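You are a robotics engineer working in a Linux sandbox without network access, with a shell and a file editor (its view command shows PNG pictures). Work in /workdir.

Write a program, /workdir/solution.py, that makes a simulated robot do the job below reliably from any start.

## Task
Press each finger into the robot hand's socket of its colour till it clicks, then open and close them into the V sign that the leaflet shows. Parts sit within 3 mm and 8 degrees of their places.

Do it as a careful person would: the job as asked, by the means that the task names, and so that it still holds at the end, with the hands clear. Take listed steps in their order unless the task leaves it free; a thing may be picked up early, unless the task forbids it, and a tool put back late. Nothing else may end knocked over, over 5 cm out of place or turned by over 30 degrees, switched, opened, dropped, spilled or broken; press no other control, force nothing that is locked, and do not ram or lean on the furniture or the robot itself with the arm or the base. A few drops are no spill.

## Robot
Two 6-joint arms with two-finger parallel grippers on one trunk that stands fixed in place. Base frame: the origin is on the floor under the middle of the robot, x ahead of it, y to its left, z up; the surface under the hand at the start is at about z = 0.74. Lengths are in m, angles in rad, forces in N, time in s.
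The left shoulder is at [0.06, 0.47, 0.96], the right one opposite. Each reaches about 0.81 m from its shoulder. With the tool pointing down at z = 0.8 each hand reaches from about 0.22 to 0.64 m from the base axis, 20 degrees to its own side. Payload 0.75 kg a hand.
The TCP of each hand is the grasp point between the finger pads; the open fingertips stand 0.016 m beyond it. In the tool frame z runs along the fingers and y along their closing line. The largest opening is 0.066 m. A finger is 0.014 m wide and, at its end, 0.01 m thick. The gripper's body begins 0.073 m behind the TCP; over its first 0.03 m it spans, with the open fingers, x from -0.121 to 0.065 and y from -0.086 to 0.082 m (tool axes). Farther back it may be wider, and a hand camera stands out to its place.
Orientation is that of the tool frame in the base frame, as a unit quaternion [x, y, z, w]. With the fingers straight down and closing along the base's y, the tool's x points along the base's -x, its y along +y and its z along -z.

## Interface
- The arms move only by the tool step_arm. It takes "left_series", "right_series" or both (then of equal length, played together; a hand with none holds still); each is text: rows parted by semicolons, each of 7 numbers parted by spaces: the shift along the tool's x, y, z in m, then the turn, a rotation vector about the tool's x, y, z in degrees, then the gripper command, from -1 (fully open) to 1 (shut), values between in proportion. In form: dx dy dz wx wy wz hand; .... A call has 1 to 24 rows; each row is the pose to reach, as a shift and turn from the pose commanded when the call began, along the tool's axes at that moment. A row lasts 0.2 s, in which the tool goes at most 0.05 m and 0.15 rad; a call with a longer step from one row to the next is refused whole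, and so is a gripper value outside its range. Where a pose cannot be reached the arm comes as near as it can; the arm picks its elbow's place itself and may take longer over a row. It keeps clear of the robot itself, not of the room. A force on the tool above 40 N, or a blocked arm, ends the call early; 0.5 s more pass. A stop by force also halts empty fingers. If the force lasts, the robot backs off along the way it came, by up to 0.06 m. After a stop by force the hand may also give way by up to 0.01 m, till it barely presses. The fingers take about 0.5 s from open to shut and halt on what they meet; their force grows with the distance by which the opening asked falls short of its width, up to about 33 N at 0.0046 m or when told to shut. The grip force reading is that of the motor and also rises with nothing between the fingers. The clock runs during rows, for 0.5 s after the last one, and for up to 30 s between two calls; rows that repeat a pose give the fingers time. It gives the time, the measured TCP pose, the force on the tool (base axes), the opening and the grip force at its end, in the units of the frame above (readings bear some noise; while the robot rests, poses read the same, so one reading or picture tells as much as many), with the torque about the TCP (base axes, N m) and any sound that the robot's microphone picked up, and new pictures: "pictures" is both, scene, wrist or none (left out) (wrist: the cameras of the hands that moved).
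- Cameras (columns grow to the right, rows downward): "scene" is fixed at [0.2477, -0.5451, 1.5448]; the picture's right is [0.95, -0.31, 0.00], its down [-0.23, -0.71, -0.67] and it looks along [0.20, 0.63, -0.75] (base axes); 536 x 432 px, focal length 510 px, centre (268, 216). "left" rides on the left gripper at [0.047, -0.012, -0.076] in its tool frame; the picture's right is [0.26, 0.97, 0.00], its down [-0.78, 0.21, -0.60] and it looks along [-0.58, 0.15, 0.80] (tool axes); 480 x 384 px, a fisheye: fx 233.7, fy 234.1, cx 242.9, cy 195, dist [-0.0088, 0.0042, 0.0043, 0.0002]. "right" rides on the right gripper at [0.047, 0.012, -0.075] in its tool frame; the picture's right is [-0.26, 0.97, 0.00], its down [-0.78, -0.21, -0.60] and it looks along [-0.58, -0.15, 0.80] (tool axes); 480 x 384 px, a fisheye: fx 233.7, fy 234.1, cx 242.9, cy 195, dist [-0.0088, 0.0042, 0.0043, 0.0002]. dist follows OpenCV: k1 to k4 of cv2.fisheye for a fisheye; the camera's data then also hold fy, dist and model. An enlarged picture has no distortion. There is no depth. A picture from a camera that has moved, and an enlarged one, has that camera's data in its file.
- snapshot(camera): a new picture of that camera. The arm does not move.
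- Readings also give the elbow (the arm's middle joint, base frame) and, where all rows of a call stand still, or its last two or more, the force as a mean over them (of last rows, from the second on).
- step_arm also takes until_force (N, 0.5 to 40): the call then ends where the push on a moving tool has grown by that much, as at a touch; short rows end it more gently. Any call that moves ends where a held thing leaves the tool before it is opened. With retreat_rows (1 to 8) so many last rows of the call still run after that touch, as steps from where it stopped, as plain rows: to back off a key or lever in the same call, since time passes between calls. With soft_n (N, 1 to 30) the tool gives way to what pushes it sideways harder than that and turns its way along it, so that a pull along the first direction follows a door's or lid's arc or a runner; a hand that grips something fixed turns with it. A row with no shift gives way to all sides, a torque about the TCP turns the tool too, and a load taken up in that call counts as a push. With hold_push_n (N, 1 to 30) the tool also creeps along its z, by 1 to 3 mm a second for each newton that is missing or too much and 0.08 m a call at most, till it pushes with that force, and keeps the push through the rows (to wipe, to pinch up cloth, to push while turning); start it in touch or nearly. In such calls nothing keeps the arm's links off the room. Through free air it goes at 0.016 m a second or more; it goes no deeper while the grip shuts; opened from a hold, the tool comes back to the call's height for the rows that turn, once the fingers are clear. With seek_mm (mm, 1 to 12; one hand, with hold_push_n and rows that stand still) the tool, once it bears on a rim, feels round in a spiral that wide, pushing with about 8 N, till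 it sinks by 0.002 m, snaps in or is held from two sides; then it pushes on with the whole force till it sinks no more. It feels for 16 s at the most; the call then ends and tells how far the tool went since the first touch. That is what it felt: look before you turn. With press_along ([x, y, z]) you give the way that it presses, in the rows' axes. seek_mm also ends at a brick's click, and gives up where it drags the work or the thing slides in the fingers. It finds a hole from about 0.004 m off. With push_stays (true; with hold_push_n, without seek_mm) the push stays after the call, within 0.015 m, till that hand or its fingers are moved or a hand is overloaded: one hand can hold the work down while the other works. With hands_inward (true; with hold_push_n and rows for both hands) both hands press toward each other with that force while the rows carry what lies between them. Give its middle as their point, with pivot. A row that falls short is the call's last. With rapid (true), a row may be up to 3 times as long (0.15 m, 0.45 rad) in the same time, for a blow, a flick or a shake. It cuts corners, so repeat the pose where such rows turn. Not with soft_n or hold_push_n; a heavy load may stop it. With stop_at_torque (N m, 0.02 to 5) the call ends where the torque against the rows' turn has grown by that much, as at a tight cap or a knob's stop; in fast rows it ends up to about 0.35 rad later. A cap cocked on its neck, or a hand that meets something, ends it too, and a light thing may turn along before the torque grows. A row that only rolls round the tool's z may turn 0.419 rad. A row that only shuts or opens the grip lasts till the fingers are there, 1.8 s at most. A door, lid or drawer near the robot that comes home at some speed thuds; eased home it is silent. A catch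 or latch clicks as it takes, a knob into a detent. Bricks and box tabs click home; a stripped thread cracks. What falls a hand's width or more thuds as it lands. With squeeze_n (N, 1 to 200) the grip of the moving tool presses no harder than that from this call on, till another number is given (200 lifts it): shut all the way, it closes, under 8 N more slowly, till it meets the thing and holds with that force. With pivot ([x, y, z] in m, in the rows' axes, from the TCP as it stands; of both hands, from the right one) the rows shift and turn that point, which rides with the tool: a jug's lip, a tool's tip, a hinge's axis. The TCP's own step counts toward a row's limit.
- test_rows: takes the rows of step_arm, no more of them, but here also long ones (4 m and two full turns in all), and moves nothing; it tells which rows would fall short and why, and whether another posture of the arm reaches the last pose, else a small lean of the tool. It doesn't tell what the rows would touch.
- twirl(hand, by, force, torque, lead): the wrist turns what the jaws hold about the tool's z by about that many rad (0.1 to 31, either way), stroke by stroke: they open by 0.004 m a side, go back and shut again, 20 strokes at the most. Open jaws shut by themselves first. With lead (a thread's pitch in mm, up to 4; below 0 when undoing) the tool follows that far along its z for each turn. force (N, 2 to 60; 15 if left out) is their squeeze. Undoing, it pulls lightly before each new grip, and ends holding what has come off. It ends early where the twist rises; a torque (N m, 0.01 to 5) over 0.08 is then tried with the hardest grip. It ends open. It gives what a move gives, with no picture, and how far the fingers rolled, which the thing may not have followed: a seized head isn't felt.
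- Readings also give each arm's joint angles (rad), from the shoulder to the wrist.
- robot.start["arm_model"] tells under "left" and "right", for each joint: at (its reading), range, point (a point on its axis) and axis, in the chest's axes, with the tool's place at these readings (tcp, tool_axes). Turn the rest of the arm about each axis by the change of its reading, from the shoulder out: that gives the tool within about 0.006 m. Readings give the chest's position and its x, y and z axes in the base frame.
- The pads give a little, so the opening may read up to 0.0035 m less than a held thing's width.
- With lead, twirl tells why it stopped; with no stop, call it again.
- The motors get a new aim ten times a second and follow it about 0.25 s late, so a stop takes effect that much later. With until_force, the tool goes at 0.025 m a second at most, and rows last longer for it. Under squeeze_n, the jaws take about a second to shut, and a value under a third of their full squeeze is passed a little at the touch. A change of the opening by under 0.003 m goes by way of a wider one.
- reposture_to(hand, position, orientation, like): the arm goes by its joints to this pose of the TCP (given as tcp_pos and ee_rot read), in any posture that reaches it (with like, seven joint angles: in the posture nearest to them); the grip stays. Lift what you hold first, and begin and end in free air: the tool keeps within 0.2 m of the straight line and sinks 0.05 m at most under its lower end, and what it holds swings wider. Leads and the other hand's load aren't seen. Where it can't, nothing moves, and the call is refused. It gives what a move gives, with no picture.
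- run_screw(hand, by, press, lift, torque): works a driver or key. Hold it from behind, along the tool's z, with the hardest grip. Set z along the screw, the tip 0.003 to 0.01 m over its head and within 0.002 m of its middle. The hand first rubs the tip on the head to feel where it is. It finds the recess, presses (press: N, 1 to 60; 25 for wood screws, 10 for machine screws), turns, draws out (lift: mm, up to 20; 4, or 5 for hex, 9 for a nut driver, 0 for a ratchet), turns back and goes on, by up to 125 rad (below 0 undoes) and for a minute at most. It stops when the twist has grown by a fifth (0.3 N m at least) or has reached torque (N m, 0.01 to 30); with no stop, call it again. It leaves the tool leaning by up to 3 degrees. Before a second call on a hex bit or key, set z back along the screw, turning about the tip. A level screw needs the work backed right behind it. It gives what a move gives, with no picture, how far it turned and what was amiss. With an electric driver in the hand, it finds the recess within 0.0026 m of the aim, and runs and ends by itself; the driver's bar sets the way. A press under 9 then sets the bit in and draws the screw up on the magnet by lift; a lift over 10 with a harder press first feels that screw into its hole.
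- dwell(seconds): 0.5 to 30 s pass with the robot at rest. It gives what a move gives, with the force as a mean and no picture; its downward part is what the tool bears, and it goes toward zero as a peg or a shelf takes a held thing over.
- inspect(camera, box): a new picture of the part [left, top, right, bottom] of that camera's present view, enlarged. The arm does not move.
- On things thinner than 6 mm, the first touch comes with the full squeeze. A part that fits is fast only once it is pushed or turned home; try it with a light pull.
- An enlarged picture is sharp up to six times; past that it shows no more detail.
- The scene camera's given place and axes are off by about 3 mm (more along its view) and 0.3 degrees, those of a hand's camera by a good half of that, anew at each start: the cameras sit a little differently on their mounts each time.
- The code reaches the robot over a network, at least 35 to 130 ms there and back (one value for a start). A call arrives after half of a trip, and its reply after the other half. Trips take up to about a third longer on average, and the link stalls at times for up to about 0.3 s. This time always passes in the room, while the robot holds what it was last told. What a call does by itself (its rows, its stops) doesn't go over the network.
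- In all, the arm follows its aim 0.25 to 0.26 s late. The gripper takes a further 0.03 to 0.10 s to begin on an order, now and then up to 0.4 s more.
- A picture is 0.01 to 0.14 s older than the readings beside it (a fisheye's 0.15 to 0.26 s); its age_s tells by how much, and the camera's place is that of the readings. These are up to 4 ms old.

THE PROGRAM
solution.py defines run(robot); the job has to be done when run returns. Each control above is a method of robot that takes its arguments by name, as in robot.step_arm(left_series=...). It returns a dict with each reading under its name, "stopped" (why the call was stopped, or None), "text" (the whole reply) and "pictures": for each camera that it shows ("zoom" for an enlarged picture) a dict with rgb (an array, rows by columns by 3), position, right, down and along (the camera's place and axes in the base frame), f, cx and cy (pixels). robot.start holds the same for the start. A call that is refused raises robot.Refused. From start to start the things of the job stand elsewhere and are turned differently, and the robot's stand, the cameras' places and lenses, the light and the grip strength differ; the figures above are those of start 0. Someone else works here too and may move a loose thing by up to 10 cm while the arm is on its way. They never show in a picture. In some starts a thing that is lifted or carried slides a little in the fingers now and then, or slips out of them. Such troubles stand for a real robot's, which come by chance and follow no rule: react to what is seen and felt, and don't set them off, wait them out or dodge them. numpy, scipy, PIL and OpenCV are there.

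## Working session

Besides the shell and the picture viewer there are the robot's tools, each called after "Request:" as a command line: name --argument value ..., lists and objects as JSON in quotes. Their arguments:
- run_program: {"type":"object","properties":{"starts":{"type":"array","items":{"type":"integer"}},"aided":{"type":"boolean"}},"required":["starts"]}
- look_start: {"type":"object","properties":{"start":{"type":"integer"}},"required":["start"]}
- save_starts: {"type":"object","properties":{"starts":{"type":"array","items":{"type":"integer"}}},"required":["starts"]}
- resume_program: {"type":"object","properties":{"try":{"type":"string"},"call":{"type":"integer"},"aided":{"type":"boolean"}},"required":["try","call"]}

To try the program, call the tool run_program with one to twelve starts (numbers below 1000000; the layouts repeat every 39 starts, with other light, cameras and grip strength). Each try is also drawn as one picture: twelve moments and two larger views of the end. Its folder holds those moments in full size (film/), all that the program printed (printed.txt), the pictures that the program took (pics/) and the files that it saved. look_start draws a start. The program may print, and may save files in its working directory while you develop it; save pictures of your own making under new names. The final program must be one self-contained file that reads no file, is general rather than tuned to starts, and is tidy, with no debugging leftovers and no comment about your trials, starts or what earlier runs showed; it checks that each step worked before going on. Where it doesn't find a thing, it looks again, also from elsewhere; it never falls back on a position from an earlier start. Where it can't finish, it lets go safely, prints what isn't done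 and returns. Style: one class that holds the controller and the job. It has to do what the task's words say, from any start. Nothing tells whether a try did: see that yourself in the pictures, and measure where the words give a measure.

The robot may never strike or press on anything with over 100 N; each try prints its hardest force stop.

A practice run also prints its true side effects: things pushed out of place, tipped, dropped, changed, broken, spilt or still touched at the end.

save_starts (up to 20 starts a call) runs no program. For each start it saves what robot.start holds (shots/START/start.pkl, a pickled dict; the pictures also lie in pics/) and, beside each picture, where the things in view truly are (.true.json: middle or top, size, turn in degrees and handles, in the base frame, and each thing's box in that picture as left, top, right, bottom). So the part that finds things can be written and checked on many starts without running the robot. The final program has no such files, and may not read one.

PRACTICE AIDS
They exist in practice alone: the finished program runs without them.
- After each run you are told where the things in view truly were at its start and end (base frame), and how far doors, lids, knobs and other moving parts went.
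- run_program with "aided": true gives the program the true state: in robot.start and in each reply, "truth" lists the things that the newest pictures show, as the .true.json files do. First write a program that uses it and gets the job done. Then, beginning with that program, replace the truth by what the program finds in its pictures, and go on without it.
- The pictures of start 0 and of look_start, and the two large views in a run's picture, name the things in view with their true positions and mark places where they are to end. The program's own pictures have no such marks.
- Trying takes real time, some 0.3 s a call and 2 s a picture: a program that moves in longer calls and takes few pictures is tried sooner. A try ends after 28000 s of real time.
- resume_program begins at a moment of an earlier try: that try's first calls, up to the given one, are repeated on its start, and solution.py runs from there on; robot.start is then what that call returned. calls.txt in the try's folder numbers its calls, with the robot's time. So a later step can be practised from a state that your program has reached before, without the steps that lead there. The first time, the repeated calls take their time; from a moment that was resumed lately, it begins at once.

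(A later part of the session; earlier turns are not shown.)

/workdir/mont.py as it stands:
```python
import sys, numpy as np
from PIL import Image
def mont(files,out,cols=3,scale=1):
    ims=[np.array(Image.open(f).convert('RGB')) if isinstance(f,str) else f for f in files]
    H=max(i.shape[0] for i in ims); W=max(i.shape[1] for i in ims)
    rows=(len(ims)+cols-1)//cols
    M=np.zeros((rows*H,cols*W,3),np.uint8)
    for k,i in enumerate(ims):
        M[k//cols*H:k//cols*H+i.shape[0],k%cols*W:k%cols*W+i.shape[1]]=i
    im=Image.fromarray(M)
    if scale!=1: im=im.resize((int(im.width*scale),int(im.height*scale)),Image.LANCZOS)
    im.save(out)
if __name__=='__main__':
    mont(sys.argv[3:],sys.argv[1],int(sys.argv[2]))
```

```bash
cd /workdir; cat src/m_job.py src/p_plan.py; cat dev/ctl.py dev/off.py dev/lib.py
```

```text
# ---------------------------------------------------------------- the job

TABLE = 0.74
PASS = 2.0
SIDES = ("left", "right")
OTHER = {"left": "right", "right": "left"}
SIGN = {"red": (0, 0), "yellow": (0, 0), "blue": (86, 86), "green": (86, 86), "orange": (86,)}


class Setback(Exception):
    """A step did not work out."""


def cheapest(options, judge, count=1, leeway=0.0):
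    """The count options with the least total of their own cost and judge(option), or within a leeway of the least."""
    found = []
    for option in sorted(options, key=lambda o: o.cost):
        if not np.isfinite(option.cost) or len(found) >= count and option.cost + leeway > found[count - 1].total:
            break
        option.total = option.cost + judge(option)
        if np.isfinite(option.total):
            found = sorted(found + [option], key=lambda o: o.total)
    return found[:count]


class Job:
    def __init__(self, robot):
        self.robot, self.now = robot, robot.start
        self.arms = {side: arm_geometry(self.now["arm_model"][side], np.array(self.now["chest position"])) for side in SIDES}
        self.lead = {side: np.zeros(6) for side in SIDES}
        self.opening = {side: WIDE for side in SIDES}
        self.frames = {"table": np.eye(4)}
        self.fingers = {}
        self.room = None

    # ------------------------------------------------------------ what is where

    def joints(self, side):
        return np.array(self.now[side + "_joint angles"])[self.arms[side].real]

    def frame(self, name):
        """The pose of the hand, the holder, the table or an arm's tool."""
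        return links(self.arms[name], self.joints(name))[-1] if name in SIDES else self.frames[name]

    def place_of(self, name):
        return self.frame(self.fingers[name].on) @ self.fingers[name].T

    def fence_in(self):
        """Keeps the arms off the table, what lies beside the work and the leaflets that lean behind it."""
        corners = np.array(list(itertools.product((-1, 1), (-1, 1), (0,))))
        xy = np.vstack([carry(self.frames["hand"], corners * [0.07, 0.062, 0]),
                        carry(self.frames["holder"], corners * [0.115, 0.025, 0] + [0, 0.008, 0])]) / MM
        right, left = xy[:, 1].min() - 70, xy[:, 1].max() + 70
        leaflet = moved(shift(xy[:, 0].max() * MM + 0.01, 0, TABLE) @ spin(Y, 17), boxes((0, 300, -900, 900, 0, 300)))
        self.room = np.concatenate([leaflet, moved(shift(z=TABLE), boxes(
            (-300, 900, -900, 900, -100, 0), (230, 900, left, 900, 0, 80), (230, 900, -900, right, 0, 90)))])

    def load(self, side):
        """Boxes of the finger that an arm holds, in its tool's frame."""
        return [group for name, f in self.fingers.items() if f.on == side for group in finger_boxes(name, f.T, f.bends)]

    def obstacles(self, without=None, near=(), gap=8):
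        """Boxes of all that stands on the table. Things get a gap in mm, unless a camera has them near."""
        groups = [self.room] + [moved(self.frames[name], shape, gap * (name not in near))
                                for name, shape in (("hand", HAND_BOXES), ("holder", HOLDER_BOXES))]
        for name, f in self.fingers.items():
            if name != without and f.on not in SIDES:
                groups.append(moved(self.frame(f.on), np.concatenate(finger_boxes(name, f.T, f.bends)), gap * (f.on not in near)))
        return np.concatenate(groups)

    # ------------------------------------------------------------ planning

    def effort(self, side, poses):
        """The arm's strain over runs of tool poses (... x steps x 4 x 4); infinite where it can't go through them."""
        joints = posture(self.arms[side], np.asarray(poses))
        jumps = np.abs(np.diff(joints, axis=-2)).max((-1, -2), initial=0) > 1.2
        return np.where(jumps, np.inf, strain(self.arms[side], joints).max(-1))

    def tightness(self, side, stages, obstacles):
        """A cost for how close the arm comes to obstacles in stages of (tool pose, boxes on the tool)."""
        arm, gap = self.arms[side], 20 * MM
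        for T, carried in stages:
            gap = clearance(arm_boxes(arm, posture(arm, T), carried), obstacles, gap)
            if gap < 1.5 * MM:
                return np.inf
        return 6 * MM / gap - 0.3

    def rate(self, side, choices, stages, obstacles):
        """The grips with which an arm gets through stages(grip), a list of (tool pose, opening), best first."""
        options = [SimpleNamespace(side=side, grip=grip, stages=stages(grip)) for grip in choices]
        for option in options:
            option.cost = option.grip.cost / 2 + self.effort(side, [T for T, _ in option.stages])
        return cheapest(options, lambda o: self.tightness(side, [(T, gripper_boxes(w)) for T, w in o.stages], obstacles), 200)

    def picks(self, name, side, choices):
        """Ways to take a finger from where it is."""
        def stages(grip):
            T = self.place_of(name) @ grip.T
            return [*[(B, OPEN) for B in backed(T, 0, 26)], *[(shift(z=up) @ T, HELD) for up in (0, 0.026)]]

        return self.rate(side, choices, stages, self.obstacles(name, near=[self.fingers[name].on]))

    def places(self, name, side, choices):
        """Ways to set a finger into its socket. A grip that can't press it home costs a second one."""
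        def stages(grip):
            T = self.frames["hand"] @ FINGERS[name].socket @ grip.T
            return [*[(B, OPEN) for B in backed(T, 0, 24)], *[(shift(z=up) @ T, HELD) for up in (0, 0.02, 0.04)]]

        options = self.rate(side, choices, stages, self.obstacles(name, near=["hand"]))
        for option in options:
            option.total += 1.5 * (not option.grip.presses) + 0.5 * (1 + option.stages[0][0][2, 2])
        return sorted(options, key=lambda o: o.total)

    def meeting(self, give, take):
        """Where a finger can pass from one arm's grip to the other's, or None."""
        def judge(option):
            A, B = [arm_boxes(self.arms[o.side], posture(self.arms[o.side], option.T @ o.grip.T), gripper_boxes(OPEN))
                    for o in (give, take)]
            if min(clearance(A[-2:], B), clearance(A, B[-2:])) < 0.02:
                return np.inf
            return sum(self.tightness(o.side, [(T, gripper_boxes(OPEN)) for T in backed(option.T @ o.grip.T, 0, 70)], obstacles)
                       for o in (give, take))

        obstacles, places = self.obstacles(gap=35), MEETINGS @ inv(take.grip.T)
        cost = sum(self.effort(o.side, np.stack(backed(places @ o.grip.T, 0, 70), 1)) for o in (give, take))
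        cost += np.linalg.norm(MEETINGS[:, :3, 3] - [0.38, 0, 0.98], axis=1) / 0.3
        best = cheapest([SimpleNamespace(T=places[i], cost=cost[i]) for i in np.argsort(cost)[:200]], judge)
        return best[0] if best else None

    def fetch_plan(self, name, starts, choices):
        """The cheapest chain of grips from one of the starts into the socket, passing from arm to arm as needed."""
        def judge(pair):
            cost = squeeze_between(pair.start.grip.T, pair.next.grip.T)
            pair.meeting = self.meeting(pair.start, pair.next) if np.isfinite(cost) else None
            return cost + max(pair.meeting.total - 1, 0) if pair.meeting else np.inf

        plans = [SimpleNamespace(start=start, next=None, total=start.total + place.total)
                 for start in starts for place in self.places(name, start.side, [start.grip])]
        ends = []
        for passes in (1, 2, 3):
            limit = min((plan.total for plan in plans), default=np.inf)
            if limit < PASS * passes + 2:
                break
            if passes == 1:
                ends = [place for side in SIDES for place in self.places(name, side, choices)]
            else:
                ends = [SimpleNamespace(side=side, grip=grip, total=grip.cost / 2 + PASS + best.total, next=best.end)
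                        for side in SIDES for grip in choices if grip.tilt % 30 == 0
                        for best in cheapest([SimpleNamespace(end=end, cost=end.total) for end in ends if end.side != side],
                                             lambda o: squeeze_between(grip.T, o.end.grip.T))]
            pairs = [SimpleNamespace(start=start, next=end, cost=start.total + PASS + end.total)
                     for start in starts for end in ends if start.side != end.side]
            plans += cheapest([pair for pair in pairs if pair.cost < limit], judge)
        return min(plans, key=lambda plan: plan.total, default=None)

    def stroke_plan(self, name, families):
        """The best stroke of these families on a seated finger, with the arm to make it."""
        hand, bends = self.frames["hand"], self.fingers[name].bends
        obstacles = self.obstacles(name, near=["hand"])

        def judge(option):
            family, poses = option.family, option.poses
            if any(clearance(moved(poses[k], WRIST_BOXES), obstacles, 2 * MM) < 1.5 * MM for k in (4, 1)):
                return np.inf
            carried = gripper_boxes(option.opening)
            for k, (T, parts) in enumerate(zip(poses, family.parts)):
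                touching = 1 < k < 6
                if clearance(moved(T, carried), np.concatenate(parts), 3 * MM) < (-3 if touching and family.away else 2) * MM:
                    return np.inf
                if touching and not family.away and clearance(
                        moved(T, gripper_boxes(HELD)), np.concatenate(parts[:family.part]), 3 * MM) < 1.5 * MM:
                    return np.inf
            return self.tightness(option.side, [(T, carried) for T in poses], obstacles)

        options = []
        for family in families:
            path = np.linspace(bends, family.goal, 4)
            poses = hand @ np.stack([*stand_off(family, bends)[::-1], *map(family.at, path), *stand_off(family, family.goal)], 1)
            family.parts = [finger_boxes(name, hand @ FINGERS[name].socket, path[k]) for k in (0, 0, 0, 1, 2, 3, 3, 3)]
            for side in SIDES:
                cost = family.cost + self.effort(side, poses)
                options += [SimpleNamespace(side=side, family=family, index=i, poses=poses[i], opening=family.opening[i],
                                            cost=cost[i]) for i in np.flatnonzero(np.isfinite(cost))]
        return cheapest(options, judge, leeway=0.5)
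from lib import *
DOWN=spin(Y,180)
def play(arm,q):
    wrist=links(arm,q)[2][:3,3]-arm.shoulder
    lo=-np.array([2,7+72*np.hypot(*wrist[:2]),11,1,4,1.5]); hi=np.array([2,0,1,1,1.5,1.5])
    s=arm.sense; return lo*1e-3,hi*1e-3
class Ctl:
    def __init__(s,robot):
        s.r=robot; s.now=robot.start; s.log=[('start',{},robot.start)]
        s.arm={h:arm_geometry(robot.start['arm_model'][h],np.array(robot.start['chest position'])) for h in('left','right')}
        s.lead={h:np.zeros(6) for h in s.arm}; s.grip={h:(-1 if robot.start[h+'_grip_width']>0.06 else 1) for h in s.arm}; s.n=0
    def q(s,h): return np.array(s.now[h+'_joint angles'])[s.arm[h].real]
    def tool(s,h): return links(s.arm[h],s.q(h))[-1]
    def call(s,name,**k):
        old={h:s.q(h) for h in s.arm}
        r=getattr(s.r,name)(**k); s.log.append((name,k,r))
        if 'left_tcp_pos' in r:
            s.now=r
            for h in s.arm:
                s.lead[h]-=s.q(h)-old[h]
                if r['stopped'] and h+'_series' in k: s.lead[h][:]=0
        return r
    def save(s): pickle.dump(s.log,open('log.pkl','wb'))
    def ik(s,h,T,near):
        qs=postures(s.arm[h],T); return min(qs,key=lambda q:abs(q-near).sum()) if qs else None
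    def line(s,h,T,step=0.02,astep=0.1):
        A=s.tool(h); d,a=apart(A,T); n=int(max(1,np.ceil(max(d/step,a/astep)))); q=s.q(h); path=[]
        for i in range(1,n+1):
            q=s.ik(h,between(A,T,i/n),q); assert q is not None,'no ik'; path.append(q)
        return path
    def follow(s,h,path,hold=1,free=True,**k):
        arm=s.arm[h]
        while path:
            part,path=path[:22],path[22:]
            q=s.q(h); lead=s.lead[h]; aim0=q+lead; T0=inv(links(arm,aim0)[-1]); rows=[]
            if free:
                lead=np.clip(lead,*play(arm,q)); aim0=q+lead; T0=inv(links(arm,aim0)[-1])
            for p in part:
                lo,hi=play(arm,p); lead=np.clip(lead+(p-q)*8,lo,hi) if free else lead; q=p
                D=T0@links(arm,p+lead)[-1]; rows.append(np.r_[D[:3,3],turn_of(D)/DEG,s.grip[h]])
            rows+=rows[-1:]*(0 if path else hold)
            s.lead[h]=q+lead-s.q(h)
            r=s.call('step_arm',**{h+'_series':'; '.join(' '.join('%.5f'%x for x in r) for r in rows)},**k)
            if r['stopped']: print('STOP',r['stopped']); break
        return r
    def go(s,h,T,n=1,tol=0.0008,**k):
        step=k.pop('step',0.02)
        for i in range(n):
            r=s.follow(h,s.line(h,T,step),**k); e=inv(T)@s.tool(h)
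            if r['stopped'] or np.linalg.norm(e[:3,3])<tol: break
        return e
    def rel(s,h,v,n=1,hold=0,**k):
        "plain rows, shift v in base axes"
        T0=links(s.arm[h],s.q(h)+s.lead[h])[-1]; d=T0[:3,:3].T@np.array(v,float)
        s.lead[h]=s.ik(h,shift(*v)@T0,s.q(h))-s.q(h)
        rows=[np.r_[d*i/n,0,0,0,s.grip[h]] for i in list(range(1,n+1))+[n]*hold]
        if 'press_along' in k: k['press_along']=[float(x) for x in T0[:3,:3].T@k['press_along']]
        return s.call('step_arm',**{h+'_series':'; '.join(' '.join('%.5f'%x for x in r) for r in rows)},**k)
    def jaw(s,h,w,**k):
        s.grip[h]=float(np.clip(1-w/0.033,-1,1)); return s.rel(h,[0,0,0],hold=1,**k)
    def repo(s,h,T,q=None):
        if q is None: q=min(postures(s.arm[h],T),key=lambda q:abs(q[3]))
        q0=s.q(h)
        r=s.call('reposture_to',hand=h,position=[float(x) for x in T[:3,3]],orientation=[float(x) for x in Rotation.from_matrix(T[:3,:3]).as_quat()],like=[float(x) for x in np.insert(q,2,0)])
        s.lead[h]=q-s.q(h); return r
    def thing(s,name):
        for _,_,r in s.log[::-1]:
            for t in r.get('truth',[]):
                if t['name']==name: return t
    def pic(s,h,box=(115,15,365,265)):
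        p=s.call('inspect',camera=h,box=[float(b) for b in box])['pictures']['zoom']; return p
    def see(s,h,items,span=0,pic=None,tag='',others=()):
        """items: list of dict(T, name or body, bends, spread(6), bs(bend spread), at=centre of rotation (local)); updates T, bends"""
        pic=pic or s.pic(h); C=inv(camera_pose(pic)); sp=[]
        for it in items:
            it['i']=len(sp); sp+=list(it['spread'])+[it.get('bs',3)]*len(it.get('bends',()))
        def state(it,x):
            i=it['i']; c=np.array(it.get('at',(0,0,0)),float)
            T=it['T']@shift(*c)@pose(x[i:i+3]*DEG,x[i+3:i+6]*MM)@shift(*-c)
            return T,np.array(it.get('bends',()))+x[i+6:i+6+len(it.get('bends',()))]
        def build(x):
            out=[]
            for it in items:
                T,b=state(it,x)
                if 'name' in it: out+=list(zip(FINGERS[it['name']].bodies,segments(it['name'],C@T,b)))
                else: out.append((it['body'],C@T))
                for n,rel,b in it.get('with',()): out+=list(zip(FINGERS[n].bodies,segments(n,C@T@rel,b)))
            return out
        bl=jaws(C@s.tool(h),s.now[h+'_grip_width'])+[(b,C@T) for b,T in others]
        r=fit([(pic,build,bl)],sp,span=span)
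        if span: r=fit([(pic,build,bl)],sp,start=r.x)
        s.n+=1; cv2.imwrite('ov%02d.png'%s.n,overlay(pic,build(r.x),bl)[...,::-1])
        print('see',s.n,tag,'share %.2f'%r.share,'x',r.x.round(1),'err',r.error.round(1))
        new=[state(it,r.x) for it in items]
        for it,(T,b) in zip(items,new):
            it['T']=T
            if 'bends' in it: it['bends']=b
        return r
    def bends(s,n,cam):
        s.call('snapshot',camera=cam); w=dict(blue='little finger',red='index finger',green='ring finger',yellow='long finger',orange='thumb')[n]
        return [s.thing(w+x)['now'] for x in (' link',' tip') if s.thing(w+x)]
    def brief(s,h,tag=''):
        r=s.now; print(tag,'t=%.1f'%r['clock'],'p',np.array(r[h+'_tcp_pos']),'F',r[h+'_force'],'w',r[h+'_grip_width'],'ff',r[h+'_finger_force'],'stop',r['stopped'],[l for l in r['text'].split('\n') if not l.startswith(('left_','right_','clock','chest','truth','right joints','left joints','stops so'))])
"offline world from truth"
import glob as _g, sys
sys.path.insert(0,'/workdir/dev'); sys.path.insert(0,'/workdir')
exec(compile(''.join(open(f).read() for f in sorted(_g.glob('/workdir/src/*.py'))),'SOL','exec'))
import pickle,time
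from layouts import layout
from mont import mont
np.set_printoptions(precision=4, suppress=True, linewidth=170)
def pr(T): return '(%s mm, %s deg)'%(np.round(T[:3,3]*1000,1),np.round(np.degrees(turn_of(T)),1))
def truth_frames(th):
    H=th['printed robot hand']; T=th['printed thumb']
    return shift(*H['centre'][:2],0.896)@spin(Z,H['yaw']), shift(*T['centre'][:2],0.776)@spin(Z,T['yaw'])
def world(s):
    j=Job(SimpleNamespace(start=pickle.load(open(f'/workdir/shots/{s}/start.pkl','rb'))))
    j.frames['hand'],j.frames['holder']=truth_frames(layout(s))
    for n,f in FINGERS.items():
        c=n in('blue','yellow')
        j.fingers[n]=SimpleNamespace(on='holder',T=f.slot@spin(X,3*c),bends=np.full(len(f.lengths),85.*c))
    j.fence_in(); return j
def tilt(T): return int(round(np.degrees(np.arccos(np.clip(-T[2,2],-1,1)))))
def stilt(g):
    z=g.T[:3,2]; return int(round(np.degrees(np.arctan2(z[1] if abs(g.T[0,1])>0.7 else -z[0],-z[2])))) 
def gs(o): return '%s%s%d%s%d'%(o.side[0].upper(),o.grip.kind[0],o.grip.part,'x' if o.grip.sideways else 'y',stilt(o.grip))+('' if o.grip.presses else '*')
import glob as _g, os as _os
_src=''.join(open(f).read() for f in sorted(_g.glob('/workdir/src/[a-g]*.py')))
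exec(compile(_src,'LIB','exec'))
import sys, pickle; sys.path.insert(0,'/workdir'); sys.path.insert(0,'/workdir/dev')
from mont import mont
np.set_printoptions(precision=4, suppress=True, linewidth=170)
def overlay(pic,scene,blockers=(),scale=1.5):
    e=visible_edges(pic,scene,blockers,most=3000); im=cv2.resize(pic['rgb'],None,fx=scale,fy=scale,interpolation=cv2.INTER_CUBIC)
    for p,n,c,r in zip(e.pixel,e.normal,e.channel,e.rise):
        q=(p+0.5)*scale-0.5; t=np.array([n[1],-n[0]])*1.5
        col=(0,255,255) if c!=WHITE else ((255,0,255) if r==0 else (0,255,0))
        cv2.line(im,tuple(np.round((q-t)*16).astype(int)),tuple(np.round((q+t)*16).astype(int)),col,1,cv2.LINE_AA,4)
    return im
def pr(T): return '(%s mm, %s deg)'%(np.round(T[:3,3]*1000,1),np.round(np.degrees(turn_of(T)),1))
```

```bash
cd /workdir; rm tmp/handfit.pkl; cat solution.py; cat tmp/t4.py tmp/t7.py tmp/t9.py; cat tmp/o1.txt tmp/o2.txt; ls runs; cat dev/layouts.py; python3 dev/layouts.py 2>/dev/null | head -50
```

```text
import sys; sys.path.insert(0,'/workdir/dev')
from ctl import *
def run(robot):
    d=Ctl(robot)
    try: exp(d)
    finally: d.save()
def aim(d,h,eye,target,roll=0):
    "tool pose whose camera sits at eye and looks at target"
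    M=inv(d.tool(h))@camera_pose(d.r.start['pictures'][h]) if not hasattr(d,'M') else d.M[h]
    z=unit(np.array(target)-eye); x=unit(np.cross(z,Z)); C=np.eye(4); C[:3,:3]=np.c_[x,np.cross(z,x),z]; C[:3,3]=eye
    return C@spin(Z,roll)@inv(M)
def exp(d):
    d.M={h:inv(d.tool(h))@camera_pose(d.r.start['pictures'][h]) for h in d.arm}
    P=np.array([0.36,-0.14,0.97]); d.repo('right',shift(*P)@shift(z=.05)@DOWN)
    for roll in (180,0):
        T=aim(d,'left',P+[-0.04,0.30,0.14],P+[0,0,0.10],roll)
        if postures(d.arm['left'],T): d.repo('left',T); break
    for w in (0.066,0.018):
      for yaw in (7,52,97,187):
        T=shift(*P)@spin(Z,yaw)@DOWN
        if postures(d.arm['right'],T):
            d.repo('right',T); d.jaw('right',w); d.pic('left',(135,90,355,310))
import sys; sys.path.insert(0,'/workdir/dev')
from off import *
order=sys.argv[1].split(',')
AFTER={'green':('blue','yellow'),'red':('yellow',)}
def ps(p):
    out=gs(p.start); n=p.next
    while n is not None: out+='>'+gs(n); n=getattr(n,'next',None)
    return '%.1f %s'%(p.total,out)
for s in eval(sys.argv[2]):
    j=world(s); out=[]; t=time.time(); todo=list(order)
    while todo:
      for n in todo:
        if any(m in todo for m in AFTER.get(n,())): continue
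        ch=grips(n,j.fingers[n].bends)
        p=j.fetch_plan(n,[o for side in SIDES for o in j.picks(n,side,ch)],ch)
        if p: break
      if p is None: out.append('NONE %s'%todo); break
      out.append(n[0]+' '+ps(p)); todo.remove(n)
      j.fingers[n].on='hand'; j.fingers[n].T=FINGERS[n].socket
    print('%2d'%s,' | '.join('%-20s'%o for o in out),'%.0fs'%(time.time()-t),flush=True)
import sys; sys.path.insert(0,'/workdir/dev')
from off import *
def ps(p):
    if p is None: return 'NONE'
    out=gs(p.start); n=p.next
    while n is not None: out+='>'+gs(n); n=getattr(n,'next',None)
    return '%.1f %s'%(p.total,out)
for s in eval(sys.argv[1]):
    j=world(s); out=[]; t=time.time()
    for done in (['blue','yellow','green'],['red']):
        for n in done: j.fingers[n].on='hand'; j.fingers[n].T=FINGERS[n].socket
        n='orange'; ch=grips(n,j.fingers[n].bends)
        out.append(ps(j.fetch_plan(n,[o for side in SIDES for o in j.picks(n,side,ch)],ch)))
    print('%2d'%s,' | '.join('%-40s'%o for o in out),'%.0fs'%(time.time()-t),flush=True)
import sys; sys.path.insert(0,'/workdir/dev')
from off import *
A=np.array
def ss(j,r):
    if not r: return 'NONE'
    o=r[0]; T=inv(j.frames['hand'])@o.poses[5]; z=-T[:3,2]
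    return '%.1f %s t%d@%d%s %s'%(o.total,o.side[0].upper(),tilt(T),np.degrees(np.arctan2(z[1],z[0])),{SHUT:'s',OPEN:'',WIDE:'w'}[o.opening],','.join('%d'%x for x in o.family.goal))
for s in eval(sys.argv[1]):
    j=world(s); out=[]; t=time.time()
    for n in FINGERS: j.fingers[n].on='hand'; j.fingers[n].T=FINGERS[n].socket
    def do(n,b0,goals,kind,part,shorts=(10,)):
        b0=A(b0,float); j.fingers[n].bends=b0
        r=j.stroke_plan(n,[pinches(n,b0,A(g,float),part) if kind=='pinch' else pushes(n,b0,A(g,float),part,sh) for g in goals for sh in shorts])
        out.append(ss(j,r)); j.fingers[n].bends=r[0].family.goal if r else A(goals[0],float); return j.fingers[n].bends
    b=do('yellow',(85,85),[(45,85)],'pinch',1)
    b=do('yellow',b,[(45,10),(60,10)],'pinch',2)
    do('yellow',b,[(0,0)],'push',2,(10,20))
    b=do('green',(0,0),[(45,0)],'push',2)
    b=do('green',b,[(30,86),(40,86),(50,86)],'pinch',2)
    do('green',b,[(86,86)],'push',1,(3,))
    do('orange',(0,),[(86,)],'push',1,(12,22,32))
    print('%2d'%s,' | '.join('%-21s'%o for o in out),'%.0fs'%(time.time()-t),flush=True)
 0 1.6 R t52@-95 45,85   | 1.2 R t47@-96 45,10   | 2.7 R t45@-100w 0,0   | 1.4 L t20@180w 45,0   | 1.9 L t12@126 30,86   | 1.7 L t32@-160w 86,86 | 5.4 R t60@-100w 86    46s
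 2 3.3 L t10@-72 45,85   | 2.9 L t24@81 45,10    | 2.0 L t32@0w 0,0      | 2.0 L t10@79w 45,0    | 2.9 L t10@71 30,86    | 3.1 L t45@119w 86,86  | 3.0 L t60@-40w 86     62s
 4 2.6 R t22@-140 45,85  | 1.8 R t29@125 45,10   | 2.3 L t60@-19w 0,0    | 1.4 R t20@180w 45,0   | 1.9 R t12@126 30,86   | 1.7 R t32@-160w 86,86 | 3.0 L t60@-40w 86     50s
 5 NONE                  | 2.7 L t24@106 45,10   | 3.1 R t60@-140w 0,0   | 1.6 L t20@140w 45,0   | 2.1 L t12@126 30,86   | 1.9 L t32@160w 86,86  | NONE                  38s
 6 1.5 L t16@-116 45,85  | 1.1 L t25@105 45,10   | 2.0 L t60@-40w 0,0    | 1.8 L t0@-20w 45,0    | 2.2 L t12@126 30,86   | 2.3 R t32@160w 86,86  | 2.8 L t60@-40w 86     49s
10 3.5 L t10@-72 45,85   | 3.0 L t24@81 45,10    | 2.4 L t32@0w 0,0      | 1.7 R t32@160w 45,0   | 3.0 L t10@71 30,86    | 2.0 R t32@180w 86,86  | 3.2 L t75@-19w 86     34s
11 1.1 L t16@-116 45,85  | 0.7 L t25@105 45,10   | 2.0 L t45@-40w 0,0    | 1.6 L t0@80s 45,0     | 1.7 L t18@-112 40,86  | 1.8 L t20@-160w 86,86 | 2.8 L t32@-59w 86     77s
13 5.3 R t58@-118 45,85  | 3.8 R t54@-107 60,10  | 3.2 R t75@-120s 0,0   | 1.6 L t20@160w 45,0   | 3.2 L t12@126 30,86   | 1.9 L t32@180w 86,86  | NONE                  15s
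16 3.6 L t10@-72 45,85   | 3.3 L t24@106 45,10   | 2.3 L t32@0w 0,0      | 1.9 L t32@119w 45,0   | 2.9 L t10@71 30,86    | 2.9 L t45@119w 86,86  | 3.1 L t60@-40w 86     46s
17 4.1 L t20@-149 45,85  | 6.3 R t58@-118 60,10  | 5.6 L t75@-160s 0,0   | 1.5 L t20@160w 45,0   | 2.1 L t12@126 30,86   | 1.7 L t32@180w 86,86  | NONE                  24s
18 2.1 R t12@-124 45,85  | 1.5 R t24@106 45,10   | 2.8 L t60@-19w 0,0    | 1.4 R t20@180w 45,0   | 1.9 R t12@126 30,86   | 1.6 R t32@-160w 86,86 | 3.3 L t75@0w 86       42s
19 3.0 L t14@-76 45,85   | 2.3 L t24@81 45,10    | 1.9 L t45@-40w 0,0    | 2.5 L t10@19w 45,0    | 3.6 L t10@71 30,86    | 5.6 L t60@99w 86,86   | 2.9 L t60@-40w 86     65s
24 2.8 L t10@-72 45,85   | 1.9 L t24@106 45,10   | 2.1 L t32@0w 0,0      | 1.7 L t32@119w 45,0   | 2.2 L t12@126 30,86   | 2.0 R t32@159w 86,86  | 3.2 L t75@0w 86       57s
26 1.1 R t42@-97 45,85   | 0.9 R t34@-100 60,10  | 2.4 R t60@-80w 0,0    | 1.4 L t20@160w 45,0   | 1.7 R t86@-90 40,86   | 1.6 L t32@180w 86,86  | 4.8 R t45@-100w 86    37s
30 1.8 L t12@-124 45,85  | 1.3 L t25@105 45,10   | 3.4 R t60@-120w 0,0   | 1.4 L t20@160w 45,0   | 1.9 L t12@124 30,86   | 1.7 L t32@180w 86,86  | NONE                  37s
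32 2.2 R t28@-127 45,85  | 1.7 R t21@-142 60,10  | 2.3 R t60@-120w 0,0   | 1.5 R t20@-160w 45,0  | 2.7 R t51@-95 30,86   | 1.9 R t32@160w 86,86  | NONE                  21s
 3 1.1 L t16@-116 45,85  | 0.7 L t25@105 45,10   | 2.2 R t60@-59s 0,0    | 1.4 L t20@180w 45,0   | 1.6 L t18@-112 40,86  | 1.5 L t20@-160w 86,86 | 3.3 R t45@-60w 86     30s
31 1.0 L t33@-101 45,85  | 0.9 L t24@-106 60,10  | 2.1 L t60@-59s 0,0    | 2.6 L t20@-59w 45,0   | 1.8 L t61@-82 30,86   | 3.7 L t32@-120w 86,86 | 2.8 L t32@-59w 86     61s
33 0.9 L t19@-110 45,85  | 0.6 L t18@111 60,10   | 2.1 L t60@-59s 0,0    | 1.9 L t0@80s 45,0     | 1.7 L t42@-82 30,86   | 2.8 L t20@-160w 86,86 | 2.7 L t32@-59w 86     59s
37 0.9 L t16@-116 45,85  | 0.6 L t7@-171 60,10   | 2.1 L t60@-59s 0,0    | 1.4 L t20@-140w 45,0  | 1.7 L t14@-119 40,86  | 1.6 L t20@-160w 86,86 | 2.8 L t45@-40w 86     23s
002_start1
004_start12
005_start21
006_start20
006_start24
006_start7
007_start28
008_start22
009_start18
009_start4
010_start4
011_start4
012_start4
013_start4
014_start9
import json,glob,numpy as np
def layout(s):
    th={}
    for f in glob.glob(f'/workdir/shots/{s}/pics/*.true.json'):
        for t in json.load(open(f))['things']: th[t['name']]=t
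    return th
if __name__=='__main__':
  for s in range(39):
    th=layout(s); H=th.get('printed robot hand')
    if H is None: print(s,'no hand'); continue
    out=[]
    for y in (0.47,-0.47):
        v=np.array([0.06,y])-H['centre'][:2]; az=(np.degrees(np.arctan2(v[1],v[0]))-H['yaw']+180)%360-180
        out.append('%.3f az %4d'%(np.linalg.norm(v),az))
    T=th.get('printed thumb')
    print('%2d'%s,H['centre'][:2],'yaw %4d'%H['yaw'],'| L',out[0],'| R',out[1],'| rack',T and (T['centre'][:2],T['yaw']))
 0 [0.438, 0.141] yaw   -3 | L 0.501 az  141 | R 0.718 az -118 | rack ([0.475, -0.169], -56.0)
 1 [0.484, 0.108] yaw  -66 | L 0.558 az -154 | R 0.717 az  -60 | rack ([0.537, -0.15], -84.0)
 2 [0.438, 0.132] yaw  101 | L 0.507 az   37 | R 0.711 az  136 | rack ([0.503, -0.203], -51.0)
 3 [0.354, 0.136] yaw  -18 | L 0.445 az  149 | R 0.674 az  -97 | rack ([0.456, -0.167], -125.0)
 4 [0.308, -0.009] yaw   90 | L 0.539 az   27 | R 0.523 az  151 | rack ([0.476, -0.199], -104.0)
 5 [0.413, 0.133] yaw   56 | L 0.488 az   80 | R 0.699 az -176 | rack ([0.435, -0.176], -98.0)
 6 [0.344, 0.102] yaw  111 | L 0.465 az   16 | R 0.639 az  132 | rack ([0.356, -0.215], -96.0)
 7 [0.39, 0.074] yaw -147 | L 0.515 az  -83 | R 0.636 az   25 | rack ([0.368, -0.192], -86.0)
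 8 [0.37, 0.096] yaw  -31 | L 0.486 az  160 | R 0.645 az  -87 | rack ([0.314, -0.193], -82.0)
 9 [0.469, 0.207] yaw  -54 | L 0.486 az -158 | R 0.791 az  -67 | rack ([0.442, -0.091], -57.0)
10 [0.366, 0.049] yaw   97 | L 0.520 az   29 | R 0.602 az  142 | rack ([0.318, -0.2], -81.0)
11 [0.305, 0.201] yaw   83 | L 0.364 az   49 | R 0.714 az  166 | rack ([0.425, -0.077], -86.0)
12 [0.463, 0.143] yaw -166 | L 0.519 az  -53 | R 0.734 az   42 | rack ([0.378, -0.068], -117.0)
13 [0.495, 0.115] yaw   18 | L 0.561 az  122 | R 0.729 az -144 | rack ([0.395, -0.112], -94.0)
14 [0.456, 0.012] yaw  -35 | L 0.605 az  165 | R 0.624 az  -94 | rack ([0.403, -0.256], -119.0)
15 [0.562, 0.018] yaw   80 | L 0.676 az   58 | R 0.700 az  144 | rack ([0.332, -0.184], -90.0)
16 [0.473, 0.181] yaw  103 | L 0.504 az   42 | R 0.771 az  134 | rack ([0.351, -0.081], -87.0)
17 [0.516, 0.181] yaw    8 | L 0.540 az  139 | R 0.795 az -133 | rack ([0.543, -0.165], -67.0)
18 [0.354, -0.066] yaw   90 | L 0.611 az   28 | R 0.500 az  143 | rack ([0.474, -0.164], -99.0)
19 [0.482, 0.134] yaw  129 | L 0.539 az   12 | R 0.737 az  106 | rack ([0.393, -0.104], -92.0)
20 [0.4, 0.079] yaw  -19 | L 0.518 az  150 | R 0.646 az -102 | rack ([0.343, -0.179], -66.0)
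21 [0.436, 0.13] yaw  -96 | L 0.507 az -126 | R 0.708 az  -26 | rack ([0.467, -0.104], -77.0)
22 [0.338, 0.065] yaw  -27 | L 0.491 az  151 | R 0.603 az  -90 | rack ([0.394, -0.189], -119.0)
23 [0.437, 0.122] yaw -172 | L 0.513 az  -50 | R 0.702 az   49 | rack ([0.344, -0.125], -84.0)
24 [0.359, 0.1] yaw   84 | L 0.476 az   44 | R 0.644 az  158 | rack ([0.385, -0.114], -114.0)
25 [0.347, 0.121] yaw  169 | L 0.452 az  -39 | R 0.657 az   75 | rack ([0.423, -0.154], -98.0)
26 [0.363, 0.129] yaw   10 | L 0.456 az  121 | R 0.671 az -126 | rack ([0.441, -0.166], -97.0)
27 [0.391, 0.064] yaw -145 | L 0.524 az  -85 | R 0.628 az   23 | rack ([0.504, -0.204], -89.0)
28 [0.367, 0.071] yaw  -32 | L 0.503 az  159 | R 0.622 az  -87 | rack ([0.51, -0.261], -61.0)
29 [0.434, 0.047] yaw  -17 | L 0.565 az  148 | R 0.638 az -108 | rack ([0.384, -0.212], -104.0)
30 [0.418, 0.193] yaw   26 | L 0.453 az  116 | R 0.753 az -144 | rack ([0.432, -0.165], -63.0)
31 [0.446, 0.124] yaw  154 | L 0.518 az  -15 | R 0.708 az   82 | rack ([0.487, -0.135], -103.0)
32 [0.424, 0.028] yaw   37 | L 0.573 az   92 | R 0.617 az -163 | rack ([0.329, -0.266], -87.0)
33 [0.439, 0.223] yaw  151 | L 0.452 az   -4 | R 0.790 az   90 | rack ([0.451, -0.094], -112.0)
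34 [0.426, 0.18] yaw -109 | L 0.467 az -109 | R 0.746 az  -10 | rack ([0.4, -0.17], -114.0)
35 [0.399, 0.103] yaw -115 | L 0.500 az -112 | R 0.666 az   -5 | rack ([0.446, -0.149], -78.0)
36 [0.373, 0.103] yaw  174 | L 0.482 az  -43 | R 0.653 az   67 | rack ([0.535, -0.151], -72.0)
37 [0.511, 0.199] yaw -108 | L 0.526 az -103 | R 0.807 az  -15 | rack ([0.426, -0.087], -114.0)
38 [0.568, -0.089] yaw   89 | L 0.755 az   43 | R 0.635 az  127 | rack ([0.347, -0.15], -80.0)
```

View /workdir/start0/pics/000_scene.png

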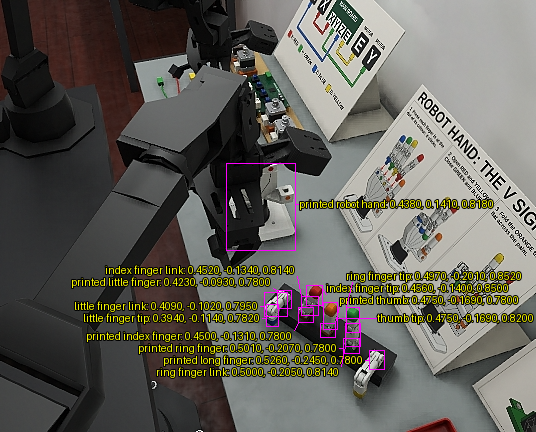

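```bash
cd /workdir; ls runs/014_start9 runs/011_start* ; cat runs/014_start9/calls.txt | head -30
```

```text
runs/011_start4:
calls.txt
film
film.png
log.pkl
ov01.png
ov02.png
ov03.png
ov04.png
ov05.png
ov06.png
ov07.png
ov08.png
ov09.png
ov10.png
ov11.png
ov12.png
ov13.png
ov14.png
ov15.png
ov16.png
ov17.png
ov18.png
ov19.png
pics
printed.txt
solution.py

runs/014_start9:
calls.txt
film
film.png
log.pkl
pics
printed.txt
solution.py
1 1.0 s reposture_to
2 3.3 s reposture_to
3 4.3 s reposture_to
4 5.3 s step_arm
5 5.5 s inspect
6 6.9 s reposture_to
7 7.9 s step_arm
8 8.1 s inspect
9 9.5 s reposture_to
10 10.5 s step_arm
11 10.7 s inspect
12 12.7 s reposture_to
13 13.7 s step_arm
14 13.9 s inspect
15 17.1 s reposture_to
16 18.3 s step_arm
17 18.4 s inspect
18 19.8 s reposture_to
19 20.9 s step_arm
20 21.0 s inspect
21 22.4 s reposture_to
22 23.4 s step_arm
23 23.6 s inspect
24 25.6 s reposture_to
25 26.6 s step_arm
26 26.8 s inspect
```

```bash
cd /workdir; cat runs/011_start4/solution.py; cat runs/011_start4/printed.txt | cut -c1-260 | head -90
```

```text
import sys; sys.path.insert(0,'/workdir/dev')
from ctl import *
def run(robot):
    d=Ctl(robot)
    try: exp(d)
    finally: d.save()
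BEND=dict(blue=(85,85),red=(0,0),orange=(0,),green=(0,0),yellow=(85,85))
def exp(d):
    h='right'; t=d.thing('printed thumb'); R=shift(*t['centre'][:2],0.776)@spin(Z,t['yaw'])
    t=d.thing('printed robot hand'); H=shift(*t['centre'][:2],0.896)@spin(Z,t['yaw'])
    d.repo('left',shift(0.3,0.45,1.1)@DOWN)
    n='yellow'; S=FINGERS[n]
    lean=lambda n: spin(X,3*(BEND[n][0]>0))
    G=S.hinge@spin(X,0)@shift(z=0.008)@spin(Z,-90)@DOWN
    print(postures(d.arm[h],R@S.slot@G),postures(d.arm[h],H@S.socket@G))
    rack=dict(T=R,body=HOLDER,spread=[3,3,3,8,8,8],at=S.slot[:3,3]+[0,0,.03],**{'with':[(m,FINGERS[m].slot@lean(m),BEND[m]) for m in FINGERS]})
    d.repo(h,R@S.slot@G@shift(z=-0.14)); d.jaw(h,0.036)
    for back,span in ((0.06,50),(0.03,16)):
        print(pr(d.go(h,rack['T']@S.slot@G@shift(z=-back),2))); d.see(h,[rack],span)
    print(pr(d.go(h,rack['T']@S.slot@lean(n)@G,3))); d.see(h,[rack],10)
    d.jaw(h,0); d.brief(h,'shut')
    F=dict(T=rack['T']@S.slot@lean(n),name=n,bends=BEND[n],spread=[4,4,4,3,3,3],at=(0,0,.02))
    d.see(h,[F],10); held=inv(d.tool(h))@F['T']; print('held',pr(inv(G)),pr(held))
    for i in range(3): print(pr(d.go(h,shift(z=0.008)@d.tool(h),step=0.004))); d.brief(h)
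    d.go(h,shift(z=0.2)@d.tool(h))
    F['T']=d.tool(h)@held; d.see(h,[F],10); held=inv(d.tool(h))@F['T']; print('held',pr(held))
    d.repo(h,H@S.socket@shift(z=0.09)@inv(held))
    hand=dict(T=H,body=HAND,spread=[3,3,3,8,8,8],at=S.socket[:3,3])
    fb=lambda: list(zip(S.bodies,segments(n,d.tool(h)@held,F['bends'])))
    d.go(h,H@S.socket@shift(z=0.05)@inv(held)); d.see(h,[hand],50,others=fb())
    hand['spread']=[1,1,1,3,3,3]; F['spread']=[1,1,1,1,1,1]
    def both(tag):
        nonlocal held
        F['T']=d.tool(h)@held; d.see(h,[hand,F]); held=inv(d.tool(h))@F['T']; print(tag,'in socket',pr(inv(hand['T']@S.socket)@F['T']),'held',pr(held))
    for z in (0.028,0.018,0.017):
        print(pr(d.go(h,hand['T']@S.socket@shift(z=z)@inv(held),3))); both(z)
    for z in (0.012,0.008,0.004,0.0):
        print(pr(d.go(h,hand['T']@S.socket@shift(z=z)@inv(held),1,step=0.002))); d.brief(h); both(z)
    for i in range(8):
        r=d.rel(h,[0,0,-0.003],hold=2); d.brief(h); 
        if i%2: both(i)
        if 'click' in r['text'] or r['stopped']: break
    both('end'); print(d.snap if 0 else '')
    d.jaw(h,0.03); d.brief(h); d.go(h,d.tool(h)@shift(z=-0.04)); d.see(h,[hand,F],16);print('in socket',pr(inv(hand['T']@S.socket)@F['T']))
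[array([ 0.4765,  0.565 ,  1.6546, -0.1086,  1.0055, -2.3587]), array([ 0.4765,  0.565 ,  1.6546,  3.033 , -1.0055,  0.7829])] [array([1.065 , 0.5927, 1.1638, 0.0617, 1.2786, 1.0504])]
([ 0.5 -1.4 -0.4] mm, [0.2 0.2 0. ] deg)
see 1  share 0.63 x [-0.4  1.3  1.4 -3.5 -1.3  0.7] err [0.4 0.4 0.2 0.2 0.3 0.6]
([-0.4  2.7  2.6] mm, [-0.2 -0.2 -0.1] deg)
see 2  share 0.62 x [ 3.5 -0.1 -0.3  1.  -1.2  0.5] err [0.4 0.4 0.2 0.3 0.4 0.6]
([ 5.8 -3.1 -9.3] mm, [1.3 1.5 1. ] deg)
see 3  share 0.78 x [ 0.4 -0.4  0.2 -0.2  0.  -0.6] err [0.4 0.5 0.2 0.2 0.4 0.7]
shut t=18.1 p [ 0.457  -0.2809  0.8151] F [-1.3, -0.5, 7.4] w 0.0258 ff 6.0 stop stopped in row 1 (right hand): the force on the tool passed its limit at 40 N (the readings are from after the stop); the commanded pose is now the measured one ["right joints all
see 4  share 0.32 x [-1.3  0.7 -0.2 -1.9  0.7 -0.5  0.1 -0. ] err [1.8 2.7 0.9 0.5 1.2 2.  2.5 3. ]
held ([ 0.  -2.2 25.9] mm, [-123.7 -123.7   -7.6] deg) ([-7.2 -0.4 38.4] mm, [-126.5 -124.6   -9.3] deg)
([ 2.9 -1.5 -2.1] mm, [0.1 0.4 0.1] deg)
 t=20.1 p [ 0.4599 -0.2804  0.8256] F [-1.6, 0.7, -4.7] w 0.0173 ff 33.1 stop None ["right joints allow a turn about the tool's z of: [5.236, -0.698]", 'stops so far: 1, the hardest at 40 N']
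([ 3.  -1.5 -3.7] mm, [0.3 0.5 0.2] deg)
 t=21.5 p [ 0.4627 -0.279   0.8381] F [0.1, 0.1, -4.9] w 0.0173 ff 33.5 stop None ["right joints allow a turn about the tool's z of: [5.236, -0.698]", 'stops so far: 1, the hardest at 40 N']
([ 1.3 -1.6 -4.8] mm, [0.7 0.3 0.2] deg)
 t=22.7 p [ 0.464  -0.2773  0.8505] F [0.0, 0.0, -4.3] w 0.0173 ff 32.7 stop None ["right joints allow a turn about the tool's z of: [5.236, -0.698]", 'stops so far: 1, the hardest at 40 N']
see 5  share 0.57 x [-0.7 -0.6 -1.5 -0.8 -0.2  0.3 -0.4  0. ] err [2.4 1.9 1.1 0.4 0.9 1.8 2.3 3. ]
held ([-7.6 -0.9 38. ] mm, [-125.6 -126.9   -9.5] deg)
see 6  share 0.85 x [ 0.4 -1.6  2.2  2.   3.2  2.8] err [0.2 0.2 0.3 0.3 0.3 0.9]
([-0.2  0.6  0.4] mm, [-0.1  0.3 -0. ] deg)
see 7  share 0.73 x [-0.  -0.  -0.1  0.1 -0.1 -0.   0.   0.  -0.   0.   0.1 -0.1  0.3  0. ] err [0.2 0.2 0.3 0.3 0.3 0.7 0.9 0.9 0.7 0.3 0.4 0.9 1.7 3. ]
0.028 in socket ([ 0.7  0.3 27.5] mm, [ 0.3 -0.1  0.1] deg) held ([-7.5 -0.9 38.1] mm, [-125.6 -127.    -9.4] deg)
([ 0.3  0.2 -0. ] mm, [ 0.1 -0.1 -0. ] deg)
see 8  share 0.75 x [ 0.  -0.  -0.  -0.3  0.1  0.3 -0.1  0.   0.  -0.4 -0.  -0.  -0.1  0. ] err [0.1 0.2 0.3 0.3 0.3 0.7 0.9 0.9 0.7 0.3 0.4 0.9 1.6 3. ]
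0.018 in socket ([ 0.1  0.1 17.8] mm, [-0.2  0.1  0. ] deg) held ([-7.6 -1.3 38.1] mm, [-125.7 -126.9   -9.5] deg)
([ 0.2 -0.8 -1.4] mm, [ 0.   0.2 -0. ] deg)
see 9  share 0.75 x [-0.  -0.  -0.   0.  -0.   0.2  0.1 -0.   0.   0.2  0.2 -0.1  0.2  0. ] err [0.1 0.2 0.3 0.3 0.3 0.7 0.9 0.9 0.7 0.3 0.4 0.9 1.7 3. ]
0.017 in socket ([-0.8  0.5 18.1] mm, [0.3 0.  0. ] deg) held ([-7.3 -1.1 38.2] mm, [-125.7 -126.9   -9.4] deg)
([ 1.2 -1.3  1.2] mm, [ 0.3 -0.  -0. ] deg)
 t=43.2 p [ 0.2993 -0.0004  0.9479] F [-3.2, -6.1, -2.4] w 0.0173 ff 33.0 stop None ["right joints allow a turn about the tool's z of: [1.92, -4.014]", 'stops so far: 1, the hardest at 40 N']
see 10  share 0.73 x [ 0.   0.  -0.  -0.1  0.  -0.3 -0.1 -0.  -0.   0.1 -0.2 -0.   0.1  0. ] err [0.2 0.2 0.3 0.3 0.3 0.7 0.9 0.9 0.7 0.3 0.4 0.9 1.8 3. ]
0.012 in socket ([-1.2  0.9 11.1] mm, [-0.1  0.3  0.1] deg) held ([-7.5 -0.9 38.2] mm, [-125.7 -126.9   -9.5] deg)
([ 0.7 -0.8  0.2] mm, [ 0.3 -0.1 -0. ] deg)
 t=44.9 p [0.2993 0.0001 0.9451] F [1.7, 2.1, 2.9] w 0.0173 ff 33.3 stop None ["right joints allow a turn about the tool's z of: [1.92, -4.014]", 'stops so far: 1, the hardest at 40 N']
see 11  share 0.74 x [-0.   0.   0.   0.1 -0.1 -0.2 -0.1 -0.  -0.   0.1 -0.1  0.  -0.1  0. ] err [0.2 0.2 0.3 0.3 0.3 0.7 0.9 0.9 0.7 0.3 0.4 0.9 1.8 3. ]
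0.008 in socket ([-0.9  0.6  8. ] mm, [-0.2  0.3 -0. ] deg) held ([-7.7 -0.8 38.2] mm, [-125.7 -127.    -9.6] deg)
([ 0.2 -0.7 -0.1] mm, [-0.   0.2  0.2] deg)
 t=46.8 p [0.2999 0.0001 0.9407] F [0.5, 0.9, 1.3] w 0.0173 ff 33.4 stop None ["right joints allow a turn about the tool's z of: [1.92, -4.014]", 'stops so far: 1, the hardest at 40 N']
see 12  share 0.74 x [ 0.  -0.  -0.  -0.3  0.2 -0.2  0.1  0.1  0.  -0.2  0.3 -0.1  0.1  0. ] err [0.2 0.2 0.3 0.4 0.3 0.8 0.9 0.9 0.7 0.3 0.4 0.9 1.5 3. ]
0.004 in socket ([-0.6  0.5  4. ] mm, [ 0.3  0.1 -0.1] deg) held ([-7.4 -1.  38.4] mm, [-125.7 -126.9   -9.5] deg)
([-0.6  1.1 -0.5] mm, [-0.3  0.1  0. ] deg)
 t=48.8 p [0.3006 0.0019 0.9379] F [3.2, 5.0, 9.1] w 0.0175 ff 32.9 stop None ["right joints allow a turn about the tool's z of: [1.92, -4.014]", 'heard: snap', 'stops so far: 1, the hardest at 40 N']
see 13  share 0.73 x [-0.   0.   0.1  0.  -0.1  0.2  0.   0.1  0.3 -0.5  0.1  0.  -0.  -0. ] err [0.2 0.2 0.2 0.4 0.3 0.8 0.9 1.  0.8 0.4 0.4 0.9 1.9 3. ]
0.0 in socket ([ 0.6 -0.4  0.4] mm, [ 0.2 -0.2  0.1] deg) held ([-7.2 -1.6 38.3] mm, [-125.9 -126.5   -9.6] deg)
 t=50.6 p [0.3006 0.002  0.9379] F [3.9, 6.7, 15.1] w 0.0175 ff 33.1 stop None ["right joints allow a turn about the tool's z of: [1.92, -4.014]", 'stops so far: 1, the hardest at 40 N']
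 t=51.8 p [0.3006 0.0019 0.9378] F [4.5, 5.7, 15.6] w 0.0175 ff 33.3 stop None ["right joints allow a turn about the tool's z of: [1.92, -4.014]", 'stops so far: 1, the hardest at 40 N']
see 14  share 0.77 x [-0.  -0.   0.   0.3 -0.1  0.1 -0.   0.2  0.4 -0.2  0.   0.  -0.  -0. ] err [0.1 0.2 0.2 0.4 0.3 0.7 0.9 0.9 0.8 0.3 0.4 0.9 2.1 3. ]
1 in socket ([ 0.3 -0.6 -0.1] mm, [-0.1 -0.4  0.6] deg) held ([-7.2 -1.8 38.2] mm, [-126.2 -125.9   -9.9] deg)
 t=53.6 p [0.3006 0.0019 0.9377] F [3.2, 3.0, 17.7] w 0.0175 ff 33.4 stop None ["right joints allow a turn about the tool's z of: [1.92, -4.014]", 'stops so far: 1, the hardest at 40 N']
 t=54.9 p [0.3006 0.0019 0.9376] F [2.0, 2.4, 20.0] w 0.0175 ff 32.5 stop None ["right joints allow a turn about the tool's z of: [2.094, -4.014]", 'stops so far: 1, the hardest at 40 N']
see 15  share 0.78 x [-0.   0.1  0.   0.  -0.2  0.1 -0.   0.3  0.4 -0.2  0.3 -0.  -0.7  0. ] err [0.1 0.2 0.2 0.4 0.3 0.7 0.9 0.9 0.7 0.3 0.4 0.9 1.6 3. ]
3 in socket ([ 0.3 -0.4  0.6] mm, [-0.4 -0.6  1. ] deg) held ([-6.8 -2.2 38.2] mm, [-126.5 -125.3  -10.2] deg)
 t=56.7 p [0.3005 0.0019 0.9376] F [1.7, 1.8, 20.4] w 0.0175 ff 33.1 stop None ["right joints allow a turn about the tool's z of: [2.094, -4.014]", 'stops so far: 1, the hardest at 40 N']
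 t=57.9 p [0.3008 0.0022 0.9366] F [-0.6, 0.0, 22.5] w 0.0175 ff 33.0 stop None ["right joints allow a turn about the tool's z of: [2.094, -4.014]", 'stops so far: 1, the hardest at 40 N']
see 16  share 0.78 x [ 0.  -0.  -0.  -0.1  0.1 -0.2 -0.   0.2  0.3 -0.2 -0.   0.1  0.1 -0. ] err [0.1 0.2 0.2 0.4 0.3 0.7 0.9 0.9 0.6 0.3 0.4 0.9 2.  3. ]
5 in socket ([ 0.3 -0.8 -0.5] mm, [-0.7 -0.7  1.5] deg) held ([-6.9 -2.4 38.1] mm, [-126.8 -124.8  -10.4] deg)
 t=59.8 p [0.3008 0.0022 0.9363] F [0.4, -0.9, 25.3] w 0.0175 ff 32.5 stop None ["right joints allow a turn about the tool's z of: [2.094, -4.014]", 'stops so far: 1, the hardest at 40 N']
 t=61.0 p [0.3011 0.0022 0.9358] F [-0.1, -2.5, 27.9] w 0.0175 ff 32.7 stop None ["right joints allow a turn about the tool's z of: [2.094, -4.014]", 'stops so far: 1, the hardest at 40 N']
see 17  share 0.76 x [-0.   0.  -0.   0.  -0.1  0.  -0.   0.1  0.  -0.2 -0.4  0.2  0.  -0. ] err [0.2 0.2 0.2 0.4 0.3 0.8 1.  0.9 0.7 0.3 0.6 0.9 2.3 3. ]
7 in socket ([ 0.4 -0.8 -1.3] mm, [-0.8 -0.9  1.5] deg) held ([-7.3 -2.7 37.9] mm, [-126.7 -124.8  -10.5] deg)
see 18  share 0.77 x [ 0.   0.  -0.   0.  -0.   0.  -0.   0.1  0.  -0.  -0.1  0.1  0.  -0. ] err [0.2 0.2 0.2 0.4 0.3 0.8 1.  0.9 0.7 0.3 0.5 0.9 2.2 3. ]
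end in socket ([ 0.3 -0.9 -1.3] mm, [-0.8 -0.9  1.5] deg) held ([-7.4 -2.7 37.8] mm, [-126.7 -124.7  -10.6] deg)

 t=63.9 p [0.3009 0.0017 0.9361] F [2.1, 1.9, 0.1] w 0.0306 ff 0.1 stop None ["right hand out of reach, approached as far as the arm can: row 1 (row 1: the arm can't take that pose from this posture; short by 0.0 m and 0.052 rad)", "right joints allow a turn a
see 19  share 0.78 x [-0.   0.1 -0.  -0.4  0.4  0.3 -0.   0.1  0.2 -0.1  0.1  0.1 -0.3  0. ] err [0.1 0.2 0.3 0.2 0.3 0.7 1.  0.9 0.6 0.3 0.6 0.9 2.5 3. ]
in socket ([ 0.5 -1.2 -1.6] mm, [-0.8 -0.8  1.8] deg)
```

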